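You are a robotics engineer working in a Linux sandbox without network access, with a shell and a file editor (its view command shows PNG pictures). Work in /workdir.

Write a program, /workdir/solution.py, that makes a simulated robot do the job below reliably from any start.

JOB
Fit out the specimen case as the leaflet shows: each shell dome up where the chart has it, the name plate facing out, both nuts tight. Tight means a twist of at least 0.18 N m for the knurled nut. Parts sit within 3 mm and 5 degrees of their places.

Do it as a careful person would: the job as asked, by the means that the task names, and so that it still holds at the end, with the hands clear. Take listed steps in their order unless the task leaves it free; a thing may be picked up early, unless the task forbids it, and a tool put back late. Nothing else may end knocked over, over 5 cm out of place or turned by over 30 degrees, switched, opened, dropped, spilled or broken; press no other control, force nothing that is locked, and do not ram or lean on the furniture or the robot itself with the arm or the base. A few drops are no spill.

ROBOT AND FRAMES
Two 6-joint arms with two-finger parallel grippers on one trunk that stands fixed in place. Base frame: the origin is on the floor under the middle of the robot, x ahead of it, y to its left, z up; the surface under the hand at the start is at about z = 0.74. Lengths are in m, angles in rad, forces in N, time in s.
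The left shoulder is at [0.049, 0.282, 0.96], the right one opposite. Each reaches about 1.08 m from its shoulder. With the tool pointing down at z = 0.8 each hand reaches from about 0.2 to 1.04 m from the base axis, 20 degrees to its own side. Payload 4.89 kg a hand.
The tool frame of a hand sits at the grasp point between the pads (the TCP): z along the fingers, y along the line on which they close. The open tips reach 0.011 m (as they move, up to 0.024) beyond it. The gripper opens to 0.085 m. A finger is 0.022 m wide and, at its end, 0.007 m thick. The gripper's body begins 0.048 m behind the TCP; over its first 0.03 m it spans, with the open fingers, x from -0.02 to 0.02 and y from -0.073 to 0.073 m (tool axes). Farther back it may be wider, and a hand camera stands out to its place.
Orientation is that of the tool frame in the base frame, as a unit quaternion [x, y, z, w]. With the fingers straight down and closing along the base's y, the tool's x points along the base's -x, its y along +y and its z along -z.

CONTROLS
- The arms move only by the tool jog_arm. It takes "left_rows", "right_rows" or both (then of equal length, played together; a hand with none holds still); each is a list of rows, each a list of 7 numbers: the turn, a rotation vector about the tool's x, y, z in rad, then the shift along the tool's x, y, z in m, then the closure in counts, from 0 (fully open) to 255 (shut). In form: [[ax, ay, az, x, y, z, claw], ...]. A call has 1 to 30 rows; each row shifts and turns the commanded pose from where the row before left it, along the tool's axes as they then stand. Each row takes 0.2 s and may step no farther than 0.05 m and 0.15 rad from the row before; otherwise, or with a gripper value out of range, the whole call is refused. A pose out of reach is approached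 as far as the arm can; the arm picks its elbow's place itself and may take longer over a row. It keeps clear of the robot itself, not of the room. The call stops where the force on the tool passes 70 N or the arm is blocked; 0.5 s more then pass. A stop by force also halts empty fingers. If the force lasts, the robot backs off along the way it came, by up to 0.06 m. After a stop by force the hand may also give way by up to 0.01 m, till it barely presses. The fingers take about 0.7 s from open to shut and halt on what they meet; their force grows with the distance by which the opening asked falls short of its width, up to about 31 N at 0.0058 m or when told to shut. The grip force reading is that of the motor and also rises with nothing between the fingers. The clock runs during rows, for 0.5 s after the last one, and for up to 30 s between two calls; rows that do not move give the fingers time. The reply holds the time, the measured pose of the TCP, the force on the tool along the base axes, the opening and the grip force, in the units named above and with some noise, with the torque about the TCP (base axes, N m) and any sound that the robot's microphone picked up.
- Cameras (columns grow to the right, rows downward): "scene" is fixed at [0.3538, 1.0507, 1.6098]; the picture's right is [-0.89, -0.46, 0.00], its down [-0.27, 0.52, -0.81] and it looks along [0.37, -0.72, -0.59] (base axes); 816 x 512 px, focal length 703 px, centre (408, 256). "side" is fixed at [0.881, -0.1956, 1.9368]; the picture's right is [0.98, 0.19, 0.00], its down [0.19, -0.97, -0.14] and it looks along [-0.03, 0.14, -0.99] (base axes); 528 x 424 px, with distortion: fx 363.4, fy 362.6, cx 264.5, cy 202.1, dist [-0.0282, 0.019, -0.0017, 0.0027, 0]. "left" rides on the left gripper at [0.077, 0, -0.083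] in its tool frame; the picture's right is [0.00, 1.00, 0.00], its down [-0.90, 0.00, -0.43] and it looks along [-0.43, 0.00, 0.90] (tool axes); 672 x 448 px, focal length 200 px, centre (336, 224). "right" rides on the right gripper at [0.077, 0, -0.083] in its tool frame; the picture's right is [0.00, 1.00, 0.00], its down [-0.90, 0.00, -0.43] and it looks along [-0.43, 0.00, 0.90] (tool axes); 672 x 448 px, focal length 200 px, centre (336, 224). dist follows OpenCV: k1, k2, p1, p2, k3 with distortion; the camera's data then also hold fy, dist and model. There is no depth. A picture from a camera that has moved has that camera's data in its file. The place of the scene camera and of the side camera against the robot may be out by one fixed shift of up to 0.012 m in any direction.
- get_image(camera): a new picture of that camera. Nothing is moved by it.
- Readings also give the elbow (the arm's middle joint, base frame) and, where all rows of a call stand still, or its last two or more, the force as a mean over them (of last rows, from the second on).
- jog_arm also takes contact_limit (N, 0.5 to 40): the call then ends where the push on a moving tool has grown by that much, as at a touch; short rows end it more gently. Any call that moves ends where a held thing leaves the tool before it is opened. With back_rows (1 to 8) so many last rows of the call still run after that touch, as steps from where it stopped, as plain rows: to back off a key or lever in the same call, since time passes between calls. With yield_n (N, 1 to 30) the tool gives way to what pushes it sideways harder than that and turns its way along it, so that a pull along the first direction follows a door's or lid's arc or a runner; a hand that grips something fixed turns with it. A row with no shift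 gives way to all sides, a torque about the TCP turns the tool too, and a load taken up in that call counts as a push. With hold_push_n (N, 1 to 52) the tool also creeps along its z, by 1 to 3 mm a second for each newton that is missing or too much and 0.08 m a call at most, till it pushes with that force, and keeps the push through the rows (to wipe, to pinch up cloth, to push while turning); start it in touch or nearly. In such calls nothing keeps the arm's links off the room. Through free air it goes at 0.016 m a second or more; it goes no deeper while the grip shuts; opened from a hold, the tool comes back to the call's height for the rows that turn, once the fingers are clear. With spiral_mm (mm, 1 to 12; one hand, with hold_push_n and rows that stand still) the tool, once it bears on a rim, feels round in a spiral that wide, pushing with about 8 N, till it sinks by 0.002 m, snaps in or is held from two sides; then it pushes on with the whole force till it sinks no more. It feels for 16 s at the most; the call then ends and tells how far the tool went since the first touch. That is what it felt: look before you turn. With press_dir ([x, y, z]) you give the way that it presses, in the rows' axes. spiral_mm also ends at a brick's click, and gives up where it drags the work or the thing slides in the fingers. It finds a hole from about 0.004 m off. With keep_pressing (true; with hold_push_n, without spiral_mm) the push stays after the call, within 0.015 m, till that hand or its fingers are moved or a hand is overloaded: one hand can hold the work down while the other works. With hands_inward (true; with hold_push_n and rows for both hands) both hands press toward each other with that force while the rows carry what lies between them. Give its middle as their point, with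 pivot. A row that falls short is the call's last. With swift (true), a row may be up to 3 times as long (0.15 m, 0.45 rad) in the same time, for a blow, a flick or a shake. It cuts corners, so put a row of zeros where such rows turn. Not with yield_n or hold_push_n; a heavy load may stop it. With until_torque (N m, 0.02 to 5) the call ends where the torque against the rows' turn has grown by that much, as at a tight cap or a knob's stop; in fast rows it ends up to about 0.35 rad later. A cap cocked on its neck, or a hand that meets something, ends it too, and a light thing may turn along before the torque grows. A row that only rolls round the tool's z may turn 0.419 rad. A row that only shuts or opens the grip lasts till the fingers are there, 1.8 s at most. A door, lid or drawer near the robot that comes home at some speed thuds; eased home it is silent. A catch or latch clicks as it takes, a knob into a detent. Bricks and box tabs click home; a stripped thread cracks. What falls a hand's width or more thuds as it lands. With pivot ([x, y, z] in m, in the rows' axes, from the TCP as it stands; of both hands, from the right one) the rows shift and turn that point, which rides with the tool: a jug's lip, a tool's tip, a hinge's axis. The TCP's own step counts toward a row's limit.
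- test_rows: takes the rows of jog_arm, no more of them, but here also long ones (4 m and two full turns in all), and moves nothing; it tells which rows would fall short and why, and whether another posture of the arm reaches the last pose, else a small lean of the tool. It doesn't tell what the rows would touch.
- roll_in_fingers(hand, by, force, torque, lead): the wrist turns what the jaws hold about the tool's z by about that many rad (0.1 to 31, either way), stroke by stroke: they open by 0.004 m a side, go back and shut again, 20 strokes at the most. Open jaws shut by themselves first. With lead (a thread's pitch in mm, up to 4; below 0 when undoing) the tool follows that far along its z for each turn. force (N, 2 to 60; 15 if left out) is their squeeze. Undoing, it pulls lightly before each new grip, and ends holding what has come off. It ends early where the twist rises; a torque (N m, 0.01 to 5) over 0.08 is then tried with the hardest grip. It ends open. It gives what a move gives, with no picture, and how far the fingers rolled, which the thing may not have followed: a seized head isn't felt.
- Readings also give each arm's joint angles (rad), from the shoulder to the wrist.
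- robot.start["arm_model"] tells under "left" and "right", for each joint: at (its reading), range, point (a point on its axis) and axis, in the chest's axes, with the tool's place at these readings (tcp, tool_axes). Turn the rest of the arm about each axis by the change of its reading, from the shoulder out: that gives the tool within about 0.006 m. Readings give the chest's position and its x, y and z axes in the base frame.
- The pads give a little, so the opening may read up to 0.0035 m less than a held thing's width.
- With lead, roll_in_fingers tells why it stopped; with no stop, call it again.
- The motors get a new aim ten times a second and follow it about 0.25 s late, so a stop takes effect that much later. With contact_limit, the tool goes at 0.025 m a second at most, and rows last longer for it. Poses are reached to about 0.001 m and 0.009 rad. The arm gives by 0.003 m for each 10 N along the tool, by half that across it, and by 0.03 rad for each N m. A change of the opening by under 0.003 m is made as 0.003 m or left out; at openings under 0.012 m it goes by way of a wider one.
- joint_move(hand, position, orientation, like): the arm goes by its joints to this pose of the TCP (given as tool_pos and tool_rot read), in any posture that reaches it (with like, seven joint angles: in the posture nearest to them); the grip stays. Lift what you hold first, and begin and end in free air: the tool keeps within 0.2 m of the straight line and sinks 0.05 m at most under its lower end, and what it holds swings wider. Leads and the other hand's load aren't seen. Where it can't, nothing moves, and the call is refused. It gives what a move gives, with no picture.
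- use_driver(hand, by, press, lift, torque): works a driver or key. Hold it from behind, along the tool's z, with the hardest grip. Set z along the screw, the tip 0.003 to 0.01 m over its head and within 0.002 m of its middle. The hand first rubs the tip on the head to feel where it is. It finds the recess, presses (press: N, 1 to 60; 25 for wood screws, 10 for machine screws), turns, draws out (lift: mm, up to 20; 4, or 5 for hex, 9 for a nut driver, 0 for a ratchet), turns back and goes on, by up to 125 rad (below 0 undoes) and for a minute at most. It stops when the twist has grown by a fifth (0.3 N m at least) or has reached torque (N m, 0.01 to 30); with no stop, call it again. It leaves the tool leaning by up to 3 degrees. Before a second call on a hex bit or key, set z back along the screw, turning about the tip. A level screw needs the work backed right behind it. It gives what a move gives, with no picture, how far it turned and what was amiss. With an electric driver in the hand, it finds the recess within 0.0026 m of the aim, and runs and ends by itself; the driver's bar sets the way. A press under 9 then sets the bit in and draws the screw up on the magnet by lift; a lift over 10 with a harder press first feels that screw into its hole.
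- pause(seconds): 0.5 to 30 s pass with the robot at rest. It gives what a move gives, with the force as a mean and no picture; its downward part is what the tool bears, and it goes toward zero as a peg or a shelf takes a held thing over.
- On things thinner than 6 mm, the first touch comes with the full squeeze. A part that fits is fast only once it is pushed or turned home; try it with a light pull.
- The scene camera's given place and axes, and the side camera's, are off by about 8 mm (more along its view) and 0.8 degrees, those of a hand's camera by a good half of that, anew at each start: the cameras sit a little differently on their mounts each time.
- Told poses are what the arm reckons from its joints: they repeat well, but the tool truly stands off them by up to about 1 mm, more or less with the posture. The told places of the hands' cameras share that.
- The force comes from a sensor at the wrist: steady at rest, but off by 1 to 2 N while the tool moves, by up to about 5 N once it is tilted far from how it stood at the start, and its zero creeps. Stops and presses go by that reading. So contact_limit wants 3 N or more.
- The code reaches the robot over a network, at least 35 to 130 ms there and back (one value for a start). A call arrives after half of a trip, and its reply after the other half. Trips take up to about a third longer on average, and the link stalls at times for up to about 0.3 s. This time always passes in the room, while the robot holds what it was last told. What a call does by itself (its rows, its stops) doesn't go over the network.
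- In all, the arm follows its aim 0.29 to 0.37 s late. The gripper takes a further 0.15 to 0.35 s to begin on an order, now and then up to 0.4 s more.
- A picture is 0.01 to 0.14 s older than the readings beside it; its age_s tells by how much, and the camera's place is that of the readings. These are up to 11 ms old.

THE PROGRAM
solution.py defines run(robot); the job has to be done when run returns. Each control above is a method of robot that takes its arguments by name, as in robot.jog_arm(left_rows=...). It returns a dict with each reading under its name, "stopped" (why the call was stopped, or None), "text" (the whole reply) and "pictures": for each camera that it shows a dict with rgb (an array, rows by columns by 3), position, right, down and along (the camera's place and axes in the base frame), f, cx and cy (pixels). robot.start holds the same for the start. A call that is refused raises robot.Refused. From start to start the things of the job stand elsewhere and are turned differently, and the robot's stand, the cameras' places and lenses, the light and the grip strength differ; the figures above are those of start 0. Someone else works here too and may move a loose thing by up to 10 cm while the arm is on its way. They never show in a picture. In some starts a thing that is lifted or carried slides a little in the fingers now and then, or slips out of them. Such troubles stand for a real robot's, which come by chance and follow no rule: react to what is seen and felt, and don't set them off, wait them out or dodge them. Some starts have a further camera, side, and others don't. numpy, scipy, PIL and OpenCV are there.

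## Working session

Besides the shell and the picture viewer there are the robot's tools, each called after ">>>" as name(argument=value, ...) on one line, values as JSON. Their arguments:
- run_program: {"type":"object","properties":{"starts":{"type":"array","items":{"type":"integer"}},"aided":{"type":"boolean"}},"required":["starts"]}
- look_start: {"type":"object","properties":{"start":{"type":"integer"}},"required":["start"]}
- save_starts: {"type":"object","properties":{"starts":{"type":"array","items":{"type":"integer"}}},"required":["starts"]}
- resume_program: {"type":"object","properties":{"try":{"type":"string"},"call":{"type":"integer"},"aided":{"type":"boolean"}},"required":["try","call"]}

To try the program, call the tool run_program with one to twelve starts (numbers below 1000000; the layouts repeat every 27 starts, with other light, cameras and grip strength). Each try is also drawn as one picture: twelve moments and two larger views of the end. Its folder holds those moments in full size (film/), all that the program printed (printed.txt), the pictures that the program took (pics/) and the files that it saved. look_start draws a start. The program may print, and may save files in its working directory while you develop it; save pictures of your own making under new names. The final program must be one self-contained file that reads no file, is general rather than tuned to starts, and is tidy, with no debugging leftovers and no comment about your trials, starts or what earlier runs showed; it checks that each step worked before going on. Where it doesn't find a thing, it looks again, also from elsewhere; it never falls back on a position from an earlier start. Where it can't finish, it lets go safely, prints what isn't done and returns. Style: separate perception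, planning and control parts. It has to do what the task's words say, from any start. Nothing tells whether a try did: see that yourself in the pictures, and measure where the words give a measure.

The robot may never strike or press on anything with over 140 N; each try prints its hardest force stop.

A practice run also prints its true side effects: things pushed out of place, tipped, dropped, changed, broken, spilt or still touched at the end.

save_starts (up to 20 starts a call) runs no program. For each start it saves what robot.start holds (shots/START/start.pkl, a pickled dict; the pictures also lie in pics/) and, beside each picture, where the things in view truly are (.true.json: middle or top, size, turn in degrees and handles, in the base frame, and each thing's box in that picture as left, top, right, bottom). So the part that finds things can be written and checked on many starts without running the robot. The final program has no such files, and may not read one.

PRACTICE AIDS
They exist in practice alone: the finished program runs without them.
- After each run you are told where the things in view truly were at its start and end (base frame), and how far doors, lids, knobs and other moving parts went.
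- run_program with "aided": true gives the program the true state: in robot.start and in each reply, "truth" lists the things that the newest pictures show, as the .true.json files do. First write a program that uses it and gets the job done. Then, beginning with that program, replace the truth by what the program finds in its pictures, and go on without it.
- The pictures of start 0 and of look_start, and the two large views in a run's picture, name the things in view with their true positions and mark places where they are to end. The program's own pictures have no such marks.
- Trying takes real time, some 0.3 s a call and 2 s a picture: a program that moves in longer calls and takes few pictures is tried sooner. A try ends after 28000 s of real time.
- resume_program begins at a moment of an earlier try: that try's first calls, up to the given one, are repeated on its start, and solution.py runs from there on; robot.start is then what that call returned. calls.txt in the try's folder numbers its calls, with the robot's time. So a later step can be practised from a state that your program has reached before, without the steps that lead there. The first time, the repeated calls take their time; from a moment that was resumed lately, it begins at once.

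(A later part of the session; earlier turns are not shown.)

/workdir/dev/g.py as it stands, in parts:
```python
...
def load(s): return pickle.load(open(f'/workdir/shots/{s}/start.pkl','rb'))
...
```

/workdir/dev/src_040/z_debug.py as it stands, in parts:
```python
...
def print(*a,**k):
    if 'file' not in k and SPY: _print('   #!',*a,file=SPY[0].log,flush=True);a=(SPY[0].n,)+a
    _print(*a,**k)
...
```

View /workdir/v/a.png

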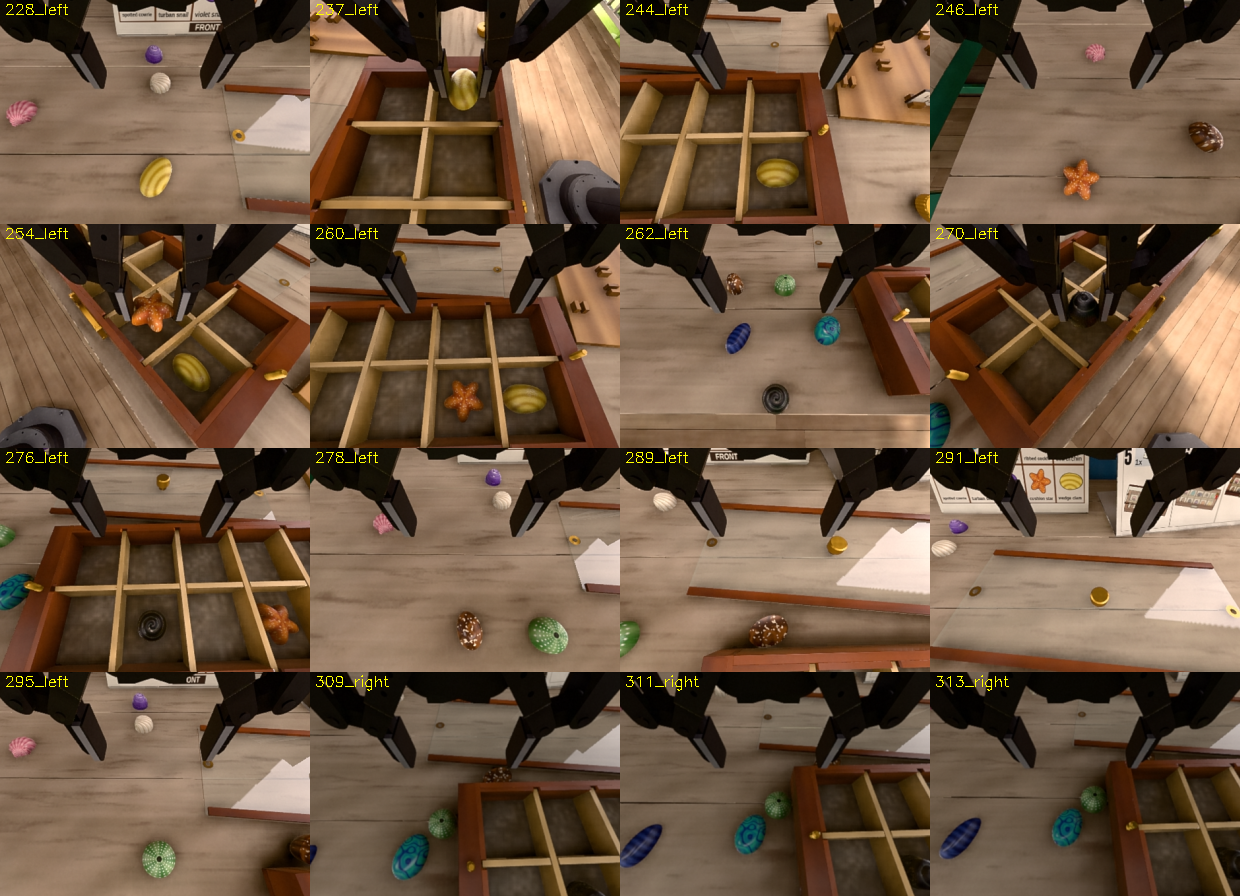

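View /workdir/v/b.png

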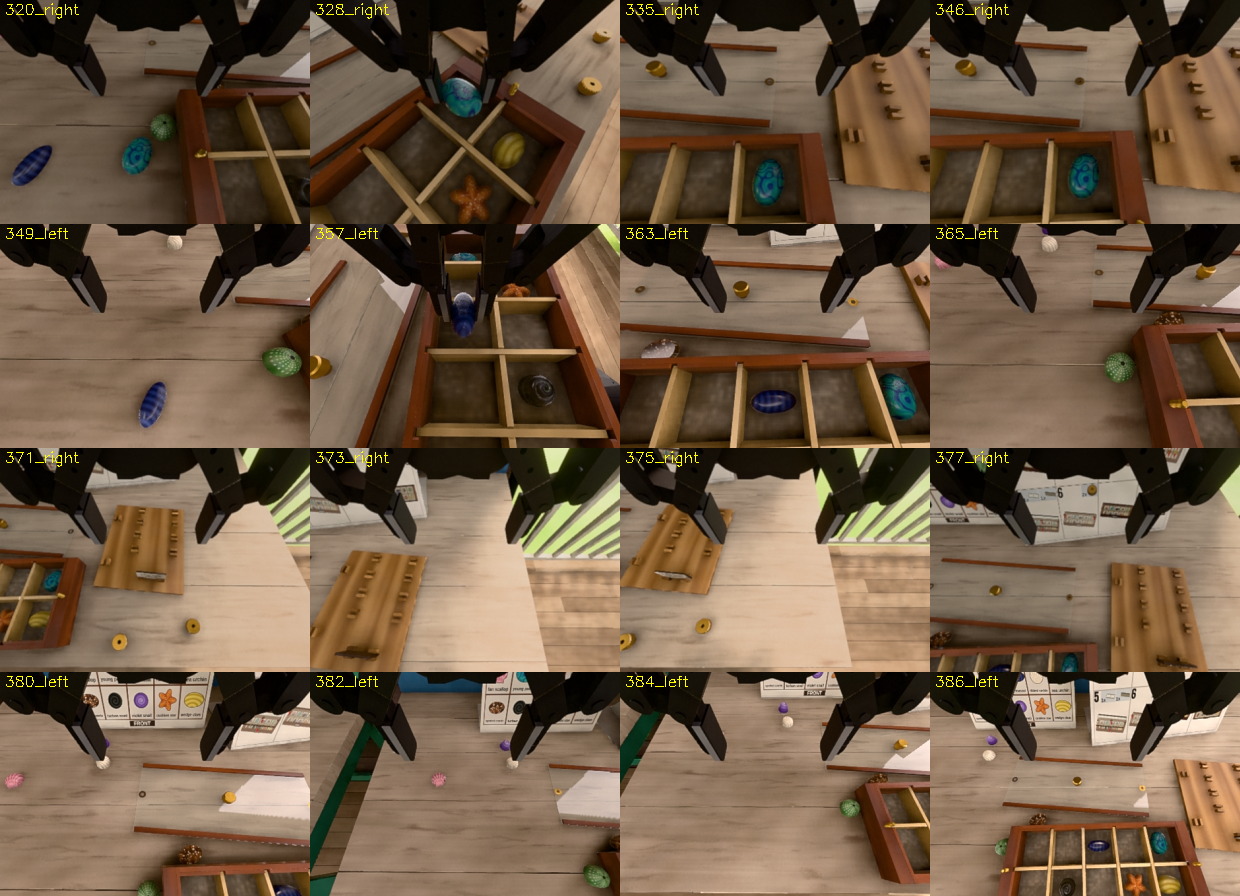

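```bash
cd /workdir/runs/041_start265; for n in 278_left 289_left 291_left 295_left 309_right 311_right 313_right 320_right 349_left 365_left 401_left 410_left 416_left 418_left 429_left 436_left 442_left 444_left 451_left 459_left 466_left 472_left 474_left 481_left 483_left; do python3 -c "
import json;d=json.load(open('pics/$n.json'));print('$n',[round(x,3) for x in d['position']],[round(x,2) for x in d['along']])"; done; sed -n 272,310p calls.txt | tr '\n' ';'; cd /workdir/dev; cat src/e_plan.py
```

```text
278_left [0.796, 0.329, 0.905] [0.43, 0.0, -0.9]
289_left [0.801, 0.076, 0.903] [0.43, -0.0, -0.9]
291_left [0.829, 0.013, 0.915] [0.61, -0.0, -0.79]
295_left [0.795, 0.245, 0.903] [0.43, 0.0, -0.9]
309_right [0.71, 0.128, 0.902] [0.43, -0.01, -0.9]
311_right [0.686, 0.159, 0.903] [0.43, -0.01, -0.9]
313_right [0.678, 0.166, 0.904] [0.43, -0.01, -0.9]
320_right [0.677, 0.166, 0.905] [0.43, -0.0, -0.9]
349_left [0.694, 0.305, 0.903] [0.43, 0.0, -0.9]
365_left [0.702, 0.192, 0.904] [0.43, 0.0, -0.9]
401_left [0.893, 0.449, 0.905] [0.43, 0.0, -0.9]
410_left [0.685, 0.127, 0.89] [0.3, -0.31, -0.9]
416_left [0.738, 0.071, 0.904] [0.43, 0.0, -0.9]
418_left [0.94, 0.281, 0.902] [0.73, -0.0, -0.69]
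429_left [0.881, 0.27, 0.904] [0.43, -0.0, -0.9]
436_left [0.619, -0.005, 0.89] [0.3, -0.31, -0.9]
442_left [0.671, -0.061, 0.904] [0.43, -0.0, -0.9]
444_left [0.905, 0.28, 0.921] [0.57, -0.0, -0.82]
451_left [0.886, 0.28, 0.93] [0.48, -0.0, -0.88]
459_left [0.882, 0.281, 0.903] [0.43, 0.0, -0.9]
466_left [0.692, -0.067, 0.89] [0.3, -0.31, -0.9]
472_left [0.725, -0.109, 0.904] [0.43, -0.0, -0.9]
474_left [0.805, 0.085, 0.904] [0.43, -0.0, -0.9]
481_left [0.795, 0.08, 0.904] [0.43, 0.0, -0.9]
483_left [0.829, 0.013, 0.916] [0.61, -0.0, -0.79]
272 549.1 s jog_arm;273 549.2 s get_image;274 552.9 s jog_arm;275 555.7 s jog_arm;276 556.9 s jog_arm;277 558.0 s jog_arm;278 562.1 s jog_arm;279 562.2 s get_image;280 565.1 s jog_arm;281 569.8 s jog_arm;282 570.7 s jog_arm;283 572.7 s jog_arm;284 579.1 s jog_arm;285 582.2 s jog_arm;286 583.8 s jog_arm;287 583.8 s get_image;288 584.8 s jog_arm;289 588.8 s jog_arm;290 590.1 s jog_arm;291 591.6 s jog_arm;292 594.0 s jog_arm;293 594.0 s get_image;294 596.6 s jog_arm;295 600.6 s jog_arm;296 601.6 s jog_arm;297 603.0 s jog_arm;298 603.9 s jog_arm;299 605.2 s jog_arm;300 606.4 s jog_arm;301 608.2 s jog_arm;302 609.8 s jog_arm;303 612.1 s jog_arm;304 612.2 s get_image;305 615.6 s jog_arm;306 618.6 s jog_arm;307 618.6 s get_image;308 621.2 s jog_arm;309 624.7 s jog_arm;310 625.7 s jog_arm;# ======================================================================================
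# Planning
# ======================================================================================

SIDES = {"left": 1, "right": -1}
TOOL_DOWN = np.diag([-1.0, 1.0, -1.0])
OPEN = 0.085
CLEAR_Z = TABLE + 0.09
CARRY_Z = TABLE + STUD_TOP + 0.01
TALLEST_SHELL = max(shell.height for shell in SHELLS.values()) * MM
CAMERA_BACK = CAMERA_MOUNT[0, 3]


def tool_pose(x, y, z, yaw=0.0, lean=0.0):
    """Fingers down. At yaw 0 they close along y and the camera is on the robot's side; a lean points them ahead."""
    return rigid(turn(yaw * UP) @ turn((0, -lean, 0)) @ TOOL_DOWN, (x, y, z))


def tool_yaw(pose):
    return np.arctan2(-pose[0, 1], pose[1, 1])


def shoulder(side):
    return np.array([0.06, 0.42 * SIDES[side], 0.96])


def within_reach(side, pose):
    """Whether the upper arm and the forearm together span the way to the wrist, and the wrist can roll so far."""
    wrist = pose[:3, 3] - 0.242 * pose[:3, 2] - shoulder(side)
    bearing = np.arctan2(wrist[1], wrist[0]) + SIDES[side] * np.arcsin(0.134 / max(np.hypot(*wrist[:2]), 0.14))
    outward, sideways = turn(bearing * UP).T[:2]
    offset = np.cross(pose[:3, 2], sideways)
    span = wrist - 0.1 * offset / np.linalg.norm(offset)
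    return np.hypot(span @ outward, span[2]) < 0.808 and abs(tool_yaw(pose) - bearing) < 165 * DEG


def pulled_in(side, pose):
    """The pose, moved toward the shoulder as far as reach demands."""
    inward = np.r_[shoulder(side)[:2] - pose[:2, 3], 0]
    for share in np.arange(0, 0.5, 0.002):
        if within_reach(side, shifted(pose, share * inward)):
            return shifted(pose, share * inward)
    return pose


def look_pose(side, place, height, yaw=0.0, lean=0.0):
    """The camera about that high over the place."""
    x, y = place[:2, 3] + CAMERA_BACK * np.array([np.cos(yaw), np.sin(yaw)])
    return pulled_in(side, tool_pose(x, y, TABLE + height + CAMERA_MOUNT[2, 3], yaw, lean))


def grip_at(x, y, z, yaw, lean, gap):
    """The tool in a thing's frame, with the lowest edge of its fingertips at that height."""
    tips = tool_pose(x, y, z + FINGER_HALF_WIDTH * abs(np.sin(lean)), yaw, lean)
    return shifted(tips, -tip_reach(gap) * tips[:3, 2])


def squared(pose, yaw=-90 * DEG):
    """The pose of a thing that looks the same from both ends, taken the way round that is nearer to the yaw."""
    return pose if abs(wrap(yaw_of(pose) - yaw)) <= 90 * DEG else pose @ flat(0, 0, np.pi)


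def first_in_reach(side, grips, poses, lift=0.02):
    """The first grip with which the hand reaches the thing in all these poses, and a little above them."""
    for grip in grips:
        if all(within_reach(side, raised(pose @ grip, height)) for pose in poses for height in (0, lift)):
            return grip
    return None


LEANS = np.arange(0, 36, 3) * DEG


def knob_grips():
    """For a squared lid."""
    return [grip_at(0, 0, 7 * MM, 90 * DEG, lean, 22 * MM) for lean in LEANS]


def swayed(grip):
    """A grip on a strip, and the same swayed to either side about the fingertips, for a little more reach."""
    tips, sways = rigid(position=apply(grip, (0, 0, 0.02))), np.array([0, 3, -3, 5, -5, 7, -7, 9, -9]) * DEG
    return [tips @ nudge((0, 0, 0, sway, 0, 0)) @ inverse(tips) @ grip for sway in sways]


def face_grip(strip, along=0.0, yaw=0.0, lean=0.0):
    """By the faces of a standing strip, as low as its seat allows."""
    return grip_at(along, 0, PLATE_HEIGHT - 7 * MM if strip.shape is PLATE else 9 * MM, yaw, lean, 5 * MM)


OFF_CENTRE = 17 * MM
GRIP_PLACES = {LONG_DIVIDER: np.array([0, 12, -12, -40, -65]) * MM, PLATE: np.zeros(1),
               SHORT_DIVIDER: np.array([1, -1, 2, -2, -3]) * OFF_CENTRE}
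EDGE_PLACES = {LONG_DIVIDER: np.array([-23, -45, 57, -75, 85]) * MM, PLATE: np.array([-23]) * MM,
               SHORT_DIVIDER: np.array([-23, -45, 57]) * MM}
HAND_OVER = rigid(turn((45 * DEG, 0, 0)), (0.72, 0, TABLE + 0.11))


def roomiest_grip(strip, obstacles):
    """The first of the grips on a standing strip that leaves the open fingers room, or else the least cramped."""
    def room(along):
        fingers = apply(strip.pose, [(along + x, y, 0) for x in (-0.011, 0.011) for y in (-0.022, 0.022)])
        return min(clearance(fingers, obstacles, strip.pose[2, 3] + 9 * MM).min(), 2 * MM)

    return face_grip(strip, max(GRIP_PLACES[strip.shape], key=room))


def roomiest_shift(strip, obstacles):
    """The short level shift that takes a strip farthest from what stands round it."""
    points, shifts = apply(strip.pose, strip.shape.points), ring((0, 0, 0), 0.025, 12)[0]
    return max(shifts, key=lambda shift: clearance(points + shift, obstacles).clip(max=0.03).mean())


def edge_grips(strip, face, obstacles):
    """Across a lying strip, with room left for a grip off its centre: the tool, and the strip once it is squeezed."""
    def cramped(x):
        fingers = apply(pose, [(x * face.frame[0, 0] + dx, y, 0) for dx in (-0.011, 0.011) for y in (-0.032, 0.032)])
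        return clearance(fingers, obstacles, pose[2, 3]).min() < MM

    _, thick, height = strip.shape.boxes[0, 1]
    pose = strip.pose @ face.frame
    deviations = sorted(product((0, 9, -9, 18, -18), repeat=3), key=lambda angles: np.abs(angles) @ (2, 1, 2))
    for x in sorted(EDGE_PLACES[strip.shape], key=cramped)[:4]:
        middle = flat(x * face.frame[0, 0], 0, 0, -thick)
        for sway, lean, twist in np.array(deviations) * DEG:
            settled = pose @ middle @ nudge((0, 0, 0, sway - pose[2, 1] / 2, 0, twist))
            grip = first_in_reach("right", [grip_at(0, 0, -thick, 0, lean, height)], [settled], 0.03)
            if grip is not None:
                yield settled @ grip, settled @ inverse(face.frame @ middle)
                break


def wall_grips():
    """For the near wall of a squared case, left of its middle."""
    return [grip_at(x * MM, -74 * MM, 22 * MM, 0, lean, 11 * MM) for lean in LEANS for x in (-52, -72)]


def lid_parking(case_start, case_now):
    """A place for the lid behind the case, on the ground that the case has left free."""
    start, now = squared(case_start), squared(case_now)
    corners = np.array([(x, -0.078, 0) for x in (-0.182, 0.182)])
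    for share in np.arange(0.5, 1.001, 0.02):
        place = flat(*((1 - share) * now[:2, 3] + share * start[:2, 3]),
                     (1 - share) * yaw_of(now) + share * yaw_of(start), TABLE)
        if apply(inverse(now) @ place, corners)[:, 1].min() > 0.1:
            break
    return place


def clearance(points, bodies, above=0.0):
    """The level distance of each point from those parts of the bodies that rise over a height; negative inside."""
    least = np.full(len(points), np.inf)
    for body in bodies:
        local = apply(inverse(body.pose), points)[:, :2]
        for low, high in body.shape.boxes[body.pose[2, 3] + body.shape.boxes[:, 1, 2] > above, :, :2]:
            beyond = np.maximum(low - local, local - high)
            least = np.minimum(least, np.linalg.norm(beyond.clip(0), axis=1) + beyond.max(axis=1).clip(max=0))
    return least


def lies_over(pose, body):
    return clearance(pose[None, :3, 3], [body])[0] <= 0


def reaches_upright(side, place):
    return all(within_reach(side, tool_pose(*place[:2, 3], TABLE + z)) for z in (0.02, 0.1))


def bearing_of(side, place):
    x, y = place[:2, 3] - shoulder(side)[:2]
    return np.arctan2(y, x)


def least_lean(side, place):
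    """How far the hand must lean to reach the place."""
    for lean in np.arange(0, 46, 3) * DEG:
        pose = flat(*place[:2, 3], 0, TABLE) @ grip_at(0.008 * (lean > 0), 0, 0, bearing_of(side, place), lean, 0.04)
        if reaches_upright(side, place) or lean and all(within_reach(side, raised(pose, z)) for z in (0, 0.04)):
            break
    return lean


DIAGONAL = 41 * DEG


def closing_yaws(piece):
    """The tool's yaws against a piece with which the fingers hold it firmly."""
    if piece.arms:
        return np.pi / 2 + np.arange(piece.arms) * np.pi / piece.arms
    return np.arange(0, 1 if piece.oblong else 180, 3) * DEG


def span_of(piece, pose, frame):
    """Where a piece begins and ends along the y of a frame."""
    outline = apply(inverse(frame) @ pose, np.c_[piece.outline(), np.zeros(60)])
    return outline[:, 1].min(), outline[:, 1].max()


@dataclass
class Pinch:
    """How to take a piece: the tool, with the shut fingertips on the ground, and the opening to go down with.

    `room` is the least space between a finger and the piece, and `settled` the piece's pose once it is squeezed.
    """
    tool: np.ndarray
    width: float
    opening: float
    room: float
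    settled: np.ndarray


def table_pinch(side, piece, pose, obstacles, cramped):
    """The fingers keep clear of what stands round the piece. In a cramped place any hold will do, also off centre."""
    lean = least_lean(side, pose)
    yaws = bearing_of(side, pose) + np.array([0, -15, 15]) * DEG if lean else yaw_of(pose) + closing_yaws(piece)
    holds, options = [(yaw, 0, 0) for yaw in yaws], []
    if cramped and not lean:
        holds += product(yaw_of(pose) + np.arange(0, 180, 15) * DEG, (0, 5 * MM, -5 * MM), [4 * MM])
    for yaw, aside, penalty in holds:
        frame = flat(*pose[:2, 3], wrap(yaw, np.pi), pose[2, 3]) @ flat(aside, 0)
        low, high = span_of(piece, pose, frame)
        tool = frame @ grip_at(0.005 * (lean > 0), (low + high) / 2, 0, 0, lean, high - low)
        fingers = [(x, y, 0) for x in (-0.011, 0, 0.011) for k in (6, 13, 20) for y in (low - k * MM, high + k * MM)]
        room = min(clearance(apply(frame, fingers), obstacles, pose[2, 3] + 3 * MM).min(), 0.01)
        merit = room - penalty - 0.3 * abs(aside) - 0.001 * abs(yaw_of(frame)) + within_reach(side, raised(tool, 0.04))
        options.append((merit, Pinch(tool, high - low, high - low + 0.012, 0.006, pose)))
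    return max(options, key=itemgetter(0))[1]


def finger_bulks(pinch):
    """The room that the open fingers take."""
    middle = flat(*pinch.tool[:2, 3], tool_yaw(pinch.tool), pinch.settled[2, 3])
    return [Body(FINGER_BULK, middle @ flat(0, s * (pinch.opening / 2 + 7 * MM))) for s in (1, -1)]


def cell_pinch(shell, pose, cell):
    """The fingers keep clear of the walls of the cell and, as far as that allows, of the shell."""
    off, options = inverse(cell) @ pose, []
    for angle in np.arange(0, 180, 3) * DEG:
        yaw, twist = yaw_of(off) + angle, min(wrap(angle - closing_yaws(shell), np.pi), key=abs)
        over = flat(*off[:2, 3], yaw, off[2, 3])
        low, high = span_of(shell, off, over)
        middle, lopsided = apply(over, (0, (low + high) / 2, 0)), np.mean(span_of(shell, off @ flat(0, 0, twist), over))
        for opening in np.arange(24, 48) * MM:
            corners = [(s * x, opening / 2 + y, 0) for x, y in ((0.011, 0.007), (0.007, 0.0135)) for s in (1, -1)]
            play = CELL_HALF - 1.1 * MM - abs(apply(flat(0, 0, yaw), corners)[:, :2]).max(axis=0)
            if play.min() > 0 and abs(twist) < 50 * DEG:
                frame = flat(*np.clip(middle[:2], -play, play), yaw, off[2, 3])
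                aside, across, _ = apply(inverse(frame), middle)
                room = (opening - high + low) / 2 - abs(across)
                merit = min(room, 3 * MM) - 0.4 * max(abs(aside) - 2 * MM, 0) - 5 * MM * abs(twist)
                settled = frame @ flat(aside, -lopsided, twist - angle)
                options.append((merit, cell @ frame, high - low, opening, room, cell @ settled))
    _, frame, width, *rest = max(options, key=itemgetter(0))
    return Pinch(squared(frame, 0) @ grip_at(0, 0, 0, 0, 0, width), width, *rest)


RAKE_GAP = 16 * MM


def rake_way(side, piece, pose, obstacles):
    """The tool behind a far piece and at the end of a clear lane that leads to upright reach, or None."""
    behind, best, most = piece.length * MM / 2 + 0.017, None, 0.02
    for angle in np.array([0, -15, 15, -30, 30, -45, 45]) * DEG:
        frame = flat(*pose[:2, 3], bearing_of(side, pose) + angle, pose[2, 3])
        grip = first_in_reach(side, [grip_at(behind, 0, 0, 0, lean, RAKE_GAP) for lean in LEANS], [frame], 0.04)
        for length in np.arange(0.03, 0.2, 0.01):
            end = frame @ flat(-length, 0)
            lane = apply(frame, np.c_[np.linspace(-length, behind, 20), np.zeros((20, 2))])
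            room = min(clearance(lane, obstacles).min(), clearance(lane[:1], obstacles)[0] - 0.015, 0.04)
            if grip is not None and room > most + MM and reaches_upright(side, end @ flat(0.025, 0)):
                best, most = (frame @ grip, end @ flat(-0.006, 0) @ grip), room
    return best


def tool_for(place, in_hand, yaw):
    """The upright tool, turned to that yaw, such that what it holds is at the place."""
    pose = rigid(turn(yaw * UP) @ TOOL_DOWN)
    return shifted(pose, place[:3, 3] - (pose @ in_hand)[:3, 3])


def free_spot(sides, near, obstacles, room, extent=((0, 0, 0),)):
    """A place on the table that these hands reach upright, with that much room round an extent if that can be."""
    points = Grid((0.67, -0.57), (0.9, 0.54), 0.01).points(TABLE).reshape(-1, 3)
    free = np.min([clearance(points + offset, obstacles) for offset in extent], axis=0)
    merit = np.minimum(free, room) - 0.03 * np.linalg.norm(points - near[:3, 3], axis=1)
    return next(rigid(position=point) for point in points[np.argsort(-merit)]
                if all(reaches_upright(side, rigid(position=point + (0.02, 0, 0))) for side in sides))


def studs_in_reach(case, nuts):
    """The place to which the case has to be drawn for the right hand to reach both studs, as far as there is room."""
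    for _ in range(12):
        nearer = shifted(case, (-5 * MM, 0, 0))
        if (all(reaches_upright("right", shifted(case @ seat, (0.012, 0, 0))) for seat in SEAT_NUTS)
                or nearer[0, 3] < 0.695 or clearance(apply(nearer, CASE.points), nuts).min() < 5 * MM):
            break
        case = nearer
    return case


MOST_LEAN, LAYING_LEAN = 45 * DEG, 72 * DEG


def turning_grip(shell, pose, obstacles):
    """The left tool on the rim of an overturned shell, leaning so that laying the hand over rights it; or None."""
    tilt = tilt_of(pose)
    lean = np.clip(tilt - LAYING_LEAN - 20 * DEG, 0, MOST_LEAN)
    if tilt < 150 * DEG:
        yaws = wrap(np.arctan2(-pose[1, 2], -pose[0, 2]) + np.array([0, -15, 15]) * DEG)
    else:
        yaws = sorted(wrap(yaw_of(pose) + np.r_[closing_yaws(shell), closing_yaws(shell) + np.pi]), key=abs)
    low = max(pose[2, 3] - TABLE - 8 * MM * np.cos(lean) - FINGER_HALF_WIDTH * np.sin(lean), 1.5 * MM)
    sweep = [(-0.18 * np.sin(lean), 0, 0), (-0.12 * np.sin(lean), 0, 0), (-0.02, 0.04, 0), (-0.02, -0.04, 0)]
    best, most = None, 0.015
    for yaw in yaws:
        frame = flat(*pose[:2, 3], yaw, TABLE)
        tool = frame @ grip_at(8 * MM * np.sin(lean), 0, low, 0, lean, shell.width * MM)
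        room = min(clearance(apply(frame, sweep), obstacles).min(), 0.035)
        if room > most and all(within_reach("left", raised(tool, height)) for height in (0, 0.06)):
            best, most = tool, room
    return best


def laying_pose(near, obstacles):
    """The left tool laid over to its own side, camera up, with the fingertips on the table where there is room."""
    points = Grid((0.76, 0.3), (0.86, 0.5), 0.01).points(TABLE).reshape(-1, 3)
    room = np.min([clearance(points + (0, y, 0), obstacles) for y in np.arange(0, 0.3, 0.03)], axis=0)
    x, y, _ = points[np.argmax(np.minimum(room, 0.09) - 0.03 * np.linalg.norm(points - near[:3, 3], axis=1))]
    return grip_at(x, y, TABLE, 90 * DEG, -LAYING_LEAN, 0.03)


def lane_to(goal, start, case):
    """Poses that lead round the back of the case to the goal, so that a load passes over little of what is fitted."""
    frame = squared(case)
    (x0, y0, _), (x1, y1, _) = apply(inverse(frame), [start[:3, 3], goal[:3, 3]])
    outside = abs(x0) > 0.184
    corners = [(np.sign(x0) * 0.245, 0.14)] * int(outside and y0 < 0.14) + [(x1, 0.14)] * int(outside or y0 > 0.08)
    return [shifted(goal, frame[:3, :2] @ (x - x1, y - y1)) for x, y in corners]


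def filling_order(case, pieces):
    """The row nearer to the robot comes first, from the right. Far shells wait until their way is clear."""
    def rank(shell):
        x, y, _ = (inverse(squared(case)) @ case @ cell_seat(shell.name))[:3, 3]
        return shell in pieces and least_lean("left", pieces[shell].pose) > 0, y > 0, -x

    return sorted(SHELLS.values(), key=rank)


OVER_FRONT_WALL = flat(0, -76 * MM, 0, CASE_TOP + 0.009)


def plate_by_corner(x, y, z, lean):
    """The name plate in the frame of the case, by a lower corner that dips and that is tipped toward the wall."""
    return rigid(turn((4 * DEG, 0, 0)) @ turn((0, lean, 0)), (x, y, z)) @ flat(-30 * MM, 0)


MOST_TORQUE = 0.28


def nut_torque(squeeze):
    """Well over the twist that counts as tight, but under that at which fingers of this strength slip."""
    return float(np.clip(0.0105 * squeeze, 0.2, MOST_TORQUE))


def spiral(pose, radius, sink):
    """A way that rubs round the pose in widening turns, sinks meanwhile, and ends in the middle."""
    shares = np.sqrt(np.arange(1, 41) / 40)
    turns = [(radius * k * np.cos(6 * np.pi * k), radius * k * np.sin(6 * np.pi * k), -sink * k * k) for k in shares]
    return [shifted(pose, shift) for shift in turns] + [raised(pose, -sink)]


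def between(start, end, share):
    """A pose on the way; the yaw goes the plain way, never round the back."""
    yaws = tool_yaw(start), tool_yaw(end)
    first, last = (turn(-yaw * UP) @ pose[:3, :3] for yaw, pose in zip(yaws, (start, end)))
    rotation = turn((yaws[0] + share * (yaws[1] - yaws[0])) * UP) @ first @ turn(share * turn_vector(first.T @ last))
    return rigid(rotation, start[:3, 3] + share * (end[:3, 3] - start[:3, 3]))


def way_through(poses, step):
    """The poses, with more between them, so that no step is longer than the rows of a jog may be."""
    way = [poses[0]]
    for start, end in zip(poses, poses[1:]):
        angle = abs(tool_yaw(end) - tool_yaw(start)) + np.arccos(np.clip(start[:3, 2] @ end[:3, 2], -1, 1))
        count = int(max(np.linalg.norm(end[:3, 3] - start[:3, 3]) / step, angle / min(0.14, 4 * step))) + 1
        way += [between(start, end, (k + 1) / count) for k in range(count)]
    return way


def over_the_top(side, start, end, z=CLEAR_Z):
    """Up, across above all that stands on the table, and down to the end."""
    rise = [pulled_in(side, at_height(start, max(z, start[2, 3])))]
    if start[2, 3] < z and distance(start, rise[0]) > 0:
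        rise.insert(0, pulled_in(side, raised(start, 0.02)))
    return rise + [pulled_in(side, at_height(end, max(z, end[2, 3]))), end]


def low_way(side, poses, in_hand, obstacles):
    """A way over the poses along which a small load stays just above what it passes."""
    way = [pulled_in(side, at_height(pose, TABLE + 0.08)) for pose in way_through(poses, 0.02)]
    points = np.array([(pose @ in_hand)[:3, 3] for pose in way])
    tops = np.max([(body.pose[2, 3] + body.shape.boxes[:, 1, 2].max()) * (clearance(points, [body]) < 0.05)
                   for body in obstacles], axis=0).clip(TABLE + TALLEST_SHELL)
    ramps = (tops - np.linalg.norm(points[:, None, :2] - points[:, :2], axis=2)).max(axis=1)
    return [raised(pose, z + 0.008 - point[2]) for pose, z, point in zip(way, ramps, points)]


def misplacement(piece, pose, place):
    """How far a piece is from its place, as a share of what the job allows. A star's middle is in some doubt."""
    angle = wrap(yaw_of(inverse(place) @ pose), np.pi) * piece.oblong
    return max((distance(pose, place) + 1.4 * MM * bool(piece.arms)) / (3 * MM), abs(angle) / (5 * DEG))


def levelled(pose):
    return flat(pose[0, 3], pose[1, 3], yaw_of(pose), pose[2, 3])
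```

```bash
cd /workdir/dev; sed -n 1,260p src/c_see.py
```

```text
# ======================================================================================
# Perception
# ======================================================================================

CAMERA_AXES = np.array([[0, 1, 0], [-0.9026, 0, -0.4304], [-0.4304, 0, 0.9026]]).T
CAMERA_MOUNT = rigid(Rotation.from_matrix(CAMERA_AXES).as_matrix(), (0.0769, 0, -0.0832))

FINGER_HALF_WIDTH = 11 * MM

# Standard deviations that tell a fit what may change: three shifts, then three turns.
ON_TABLE = np.array([0.02, 0.02, 0, 0, 0, 0.1])
MOUNT_ERROR = np.array([0.005, 0.005, 0.005, 0.012, 0.012, 0.012])


def tip_reach(gap):
    """How far the fingertips stand beyond the TCP at an opening."""
    return np.interp(gap / MM, (0, 18, 28, 45, 65, 85), (23.7, 24.1, 23.3, 21.7, 17.4, 10.5)) * MM


class Camera:
    """A hand camera: its pose in the tool frame, which calibration corrects."""

    def __init__(self):
        self.mount = CAMERA_MOUNT.copy()


class View:
    """One picture of a hand camera, with the pose of the tool that took it."""

    def __init__(self, picture, camera, tcp, gap):
        axes = Rotation.from_matrix(np.array([picture[k] for k in ("right", "down", "along")]).T)
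        self.tool = rigid(axes.as_matrix() @ CAMERA_MOUNT[:3, :3].T, tcp)
        self.camera = camera
        self.rgb = np.asarray(picture["rgb"], np.float32)
        self.focal, self.centre = picture["f"], np.array([picture["cx"], picture["cy"]])
        self.clear = self._clear_of_gripper(gap)

    @property
    def pose(self):
        return self.tool @ self.camera.mount

    def project(self, points, pose=None):
        local = apply(inverse(self.pose if pose is None else pose), points)
        return local[..., :2] / np.maximum(local[..., 2:], 1e-3) * self.focal + self.centre

    def sees(self, pixels):
        size = np.array(self.clear.shape[::-1]) - 1
        column, row = np.moveaxis(np.clip(np.round(pixels), 0, size).astype(int), -1, 0)
        return self.clear[row, column]

    def sample(self, pixels, image=None):
        pixels = np.clip(pixels, -9, 9999).astype(np.float32)
        return cv2.remap(self.rgb if image is None else image, pixels[..., 0], pixels[..., 1],
                         cv2.INTER_CUBIC, borderMode=cv2.BORDER_REPLICATE)

    def _clear_of_gripper(self, gap):
        """The pixels that show the room, rather than the fingers, their links or the gripper's body."""
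        inner, tip = gap / MM / 2, tip_reach(gap) / MM
        profile = ((-1, 0), (9, 0), (15, 18), (15, 40), (-1, 40))
        finger = [(x, inner + y, tip - z) for x in (-11, 11) for y, z in profile]
        links = [(14, y, z) for y, z in ((inner, tip - 45), (inner + 28, tip - 45), (73, -63), (73, -90), (0, -90))]
        body = [(14, y, z) for y in (0, 40) for z in (-52, -90)]
        hidden = np.zeros(self.rgb.shape[:2], np.uint8)
        for corners, side in product((finger, links, body), (1, -1)):
            pixels = self.project(np.array(corners) * (MM, side * MM, MM), self.camera.mount)
            cv2.fillConvexPoly(hidden, cv2.convexHull(pixels.astype(np.int32)), 1)
        clear = cv2.dilate(hidden, np.ones((9, 9))) == 0
        clear[:4], clear[-4:], clear[:, :4], clear[:, -4:] = False, False, False, False
        return clear

    def table_colour(self):
        """The commonest colour on the table, as logarithms."""
        grid = Grid((0.62, -0.62), (1.02, 0.62), 8 * MM)
        pixels = self.project(grid.points(TABLE))
        colours = np.log(np.maximum(self.sample(pixels)[self.sees(pixels)], 0) + 8)
        colour = np.median(colours, axis=0)
        for _ in range(3):
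            tint = colours - colour
            off = np.ptp(tint, axis=1) + 0.3 * abs(tint.mean(axis=1))
            colour = np.median(colours[off <= np.quantile(off, 0.4)], axis=0)
        return colour


class Grid:
    """A level raster: rows run along y and columns along x."""

    def __init__(self, low, high, step):
        self.low, self.step = np.array(low, float), step
        self.xs, self.ys = (np.arange(a, b, step) for a, b in zip(low, high))

    @classmethod
    def around(cls, pose, half, step):
        return cls(pose[:2, 3] - half, pose[:2, 3] + half + step / 2, step)

    def points(self, z):
        x, y = np.meshgrid(self.xs, self.ys)
        return np.dstack([x, y, np.full_like(x, z)])

    def place(self, row, column):
        return self.low + self.step * np.array([column, row])


def top_down(view, grid, z):
    """The picture laid on a level plane: colours as logarithms against the table's, and where it is valid."""
    pixels = view.project(grid.points(z))
    colours = np.log(np.maximum(view.sample(pixels), 0) + 8) - view.table_colour()
    return colours.astype(np.float32), view.sees(pixels)


def redness(colours):
    return colours[..., 0] - colours[..., 1]


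def yellowness(colours):
    return (colours[..., 0] + colours[..., 1]) / 2 - colours[..., 2]


def edge_field(colours, valid):
    """Edges as complex numbers: twice their direction as the angle, and a strength that saturates."""
    smooth = cv2.GaussianBlur(colours, (0, 0), 0.7)
    slope = cv2.Sobel(smooth, -1, 1, 0) + 1j * cv2.Sobel(smooth, -1, 0, 1)
    doubled = -(slope ** 2).sum(axis=2)
    return doubled / (abs(doubled) + 0.25) * ndimage.binary_erosion(valid, iterations=2)


# ---- Finding things roughly: a pattern of edges and colour is slid over the top-down picture.


@dataclass
class Pattern:
    height: float
    edges: list
    tint: object
    tinted: list
    plain: list
    tint_weight: float = 0.5
    emphasis: np.ndarray = field(default_factory=lambda: np.eye(3))


def box_points(x0, x1, y0, y1):
    x, y = np.meshgrid(np.arange(x0, x1 + 0.1, 2.0), np.arange(y0, y1 + 0.1, 2.0))
    return np.c_[x.ravel(), y.ravel()] * MM


def top_edges(shape, pose, height):
    points = apply(pose, shape.points)
    on_top = (abs(points[:, 2] - height) < 4 * MM) & (abs(shape.tangents[:, 2]) < 0.5)
    return np.c_[points[on_top, :2], (shape.tangents @ pose[:3, :3].T)[on_top, :2]]


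CASE_PATTERN = Pattern(
    CASE_TOP, [top_edges(CASE, np.eye(4), CASE_TOP)], redness,
    [box_points(-182, 182, y, y + 8) for y in (-78, 70)] + [box_points(x, x + 20, -70, 70) for x in (-182, 162)],
    [box_points(-120, 120, -30, 30)])
LID_PATTERN = Pattern(
    8 * MM, [top_edges(LID, np.eye(4), 8 * MM)], redness,
    [box_points(-180, 180, y, y + 6) for y in (-75.5, 69.5)],
    [box_points(-180, 180, y, y + 4) for y in (-88, -61, 57, 84)]
    + [box_points(x, x + 20, y, y + 6) for x in (-206, 186) for y in (-75.5, 69.5)])
RACK_PATTERN = Pattern(
    34 * MM, [top_edges(LONG_DIVIDER, RACK_LONG, 34 * MM)]
    + [top_edges(SHORT_DIVIDER, pose, 34 * MM) for pose in RACK_SHORTS], yellowness,
    [box_points(-160, 160, -2, 2), box_points(-70, 110, -150, -20)],
    [box_points(-170, -130, -170, -50), box_points(-100, 130, -240, -205)])


def stamp(points, weights, yaw, step):
    """Weighted points, turned by the yaw, as a kernel."""
    cells = points @ turn(yaw * UP)[:2, :2].T / step
    half = int(abs(cells).max()) + 3
    kernel = np.zeros((2 * half + 1, 2 * half + 1), np.float32)
    column, row = (np.round(cells).astype(int) + half).T
    np.add.at(kernel, (row, column), weights)
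    return cv2.GaussianBlur(kernel, (0, 0), 0.8)


def slide_pattern(pattern, views, grid, yaws, blank=(), ground=TABLE):
    """The pose in which the pattern matches best, and how well (about 1 for a clear match)."""
    edges, tint, count = 0, 0, 1e-6
    for view in views:
        colours, valid = top_down(view, grid, ground + pattern.height)
        points = grid.points(ground + pattern.height).reshape(-1, 3)
        valid &= ~hidden_behind(points, view.pose[:3, 3], blank, -3 * MM).reshape(valid.shape)
        edges = edges + edge_field(colours @ pattern.emphasis.astype(np.float32), valid)
        tint = tint + np.clip(pattern.tint(colours) / 0.3, 0, 1) * valid
        count = count + valid
    layers = [(layer / count).astype(np.float32) for layer in (edges.real, edges.imag, tint)]
    outline, tinted, plain = (np.vstack(part) for part in (pattern.edges, pattern.tinted, pattern.plain))
    patches = np.vstack([tinted, plain])
    signs = np.r_[np.full(len(tinted), 1 / len(tinted)), np.full(len(plain), -1 / len(plain))]
    best = (-np.inf, None)
    for yaw in yaws:
        doubled = 2 * (np.arctan2(outline[:, 3], outline[:, 2]) + yaw)
        kernels = [stamp(outline[:, :2], part(doubled) / len(outline), yaw, grid.step) for part in (np.cos, np.sin)]
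        kernels.append(stamp(patches, pattern.tint_weight * signs, yaw, grid.step))
        score = sum(cv2.filter2D(layer, -1, kernel, borderType=cv2.BORDER_CONSTANT)
                    for layer, kernel in zip(layers, kernels))
        cell = np.unravel_index(score.argmax(), score.shape)
        if score[cell] > best[0]:
            best = (float(score[cell]), flat(*grid.place(*cell), yaw, ground))
    return best[1], best[0]


def find_pattern(pattern, views, yaw, blank=()):
    """Searches the whole table for a thing that is turned by about that yaw."""
    table = Grid((0.5, -0.8), (1.15, 0.6), 4 * MM)
    pose, _ = slide_pattern(pattern, views, table, yaw + np.arange(-36, 37, 2) * DEG, blank)
    near = Grid.around(pose, 0.27, 1.5 * MM)
    return slide_pattern(pattern, views, near, yaw_of(pose) + np.arange(-2, 2.1, 0.5) * DEG, blank)


# ---- Finding things exactly: their edges are fitted to the edges in the pictures.


@dataclass(eq=False)
class Body:
    """A shape at a pose; `freedom` holds how far a fit may move it, in its own frame."""
    shape: Shape
    pose: np.ndarray
    freedom: np.ndarray = field(default_factory=lambda: np.zeros(6))
    support: float = 0.0
    seen: int = 0


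def hidden_behind(points, eye, bodies, inset=0.4 * MM):
    hidden = np.zeros(len(points), bool)
    for body in bodies:
        local = apply(inverse(body.pose), points)
        ray = apply(inverse(body.pose), eye) - local + 1e-12
        for low, high in body.shape.boxes:
            first, second = (low + inset - local) / ray, (high - inset - local) / ray
            enter, leave = np.minimum(first, second).max(axis=1), np.maximum(first, second).min(axis=1)
            hidden |= (enter < leave) & (leave > 0) & (enter < 1)
    return hidden


def measure_edges(view, body, bodies, reach):
    """For each visible edge point: its index, the edge found across it, the normal and a weight."""
    points = apply(body.pose, body.shape.points)
    pixels = view.project(points)
    along = view.project(points + body.shape.tangents @ body.pose[:3, :3].T * 1e-4) - pixels
    along /= np.linalg.norm(along, axis=1, keepdims=True) + 1e-12
    index = np.flatnonzero(view.sees(pixels) & ~hidden_behind(points, view.pose[:3, 3], bodies))
    if not len(index):
        return index, np.zeros((0, 2)), np.zeros((0, 2)), np.zeros(0)
    pixels, along = pixels[index], along[index]
    normal = np.c_[-along[:, 1], along[:, 0]]
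    offsets = np.arange(-reach - 1, reach + 1.01, 0.25)
    profile = sum(view.sample(pixels[:, None] + offsets[:, None] * normal[:, None] + k * along[:, None])
                  for k in (-1, 0, 1)) / 3
    change = profile[:, 6:] - profile[:, :-6]
    strength, offsets = np.linalg.norm(change, axis=2), offsets[4:-4]
    before, middle, after = strength[:, :-2], strength[:, 1:-1], strength[:, 2:]
    merit = np.sqrt(middle) * (middle >= before) * (middle > after) * np.exp(-0.5 * (offsets / reach) ** 2)
    pick = (np.arange(len(index)), merit.argmax(axis=1))
    before, middle, after = before[pick], middle[pick], after[pick]
    offset = offsets[pick[1]] + 0.125 * (before - after) / np.minimum(before - 2 * middle + after, -1e-6)
    weight = np.clip(middle / 50, 0, 1) * (middle > 8) * (merit[pick] > 0)
    brighter = np.where(change[:, 1:-1][pick].sum(axis=1) > 0, 1, -1)
    return index, pixels + np.clip(offset, -reach, reach)[:, None] * normal, normal * brighter[:, None], weight
```

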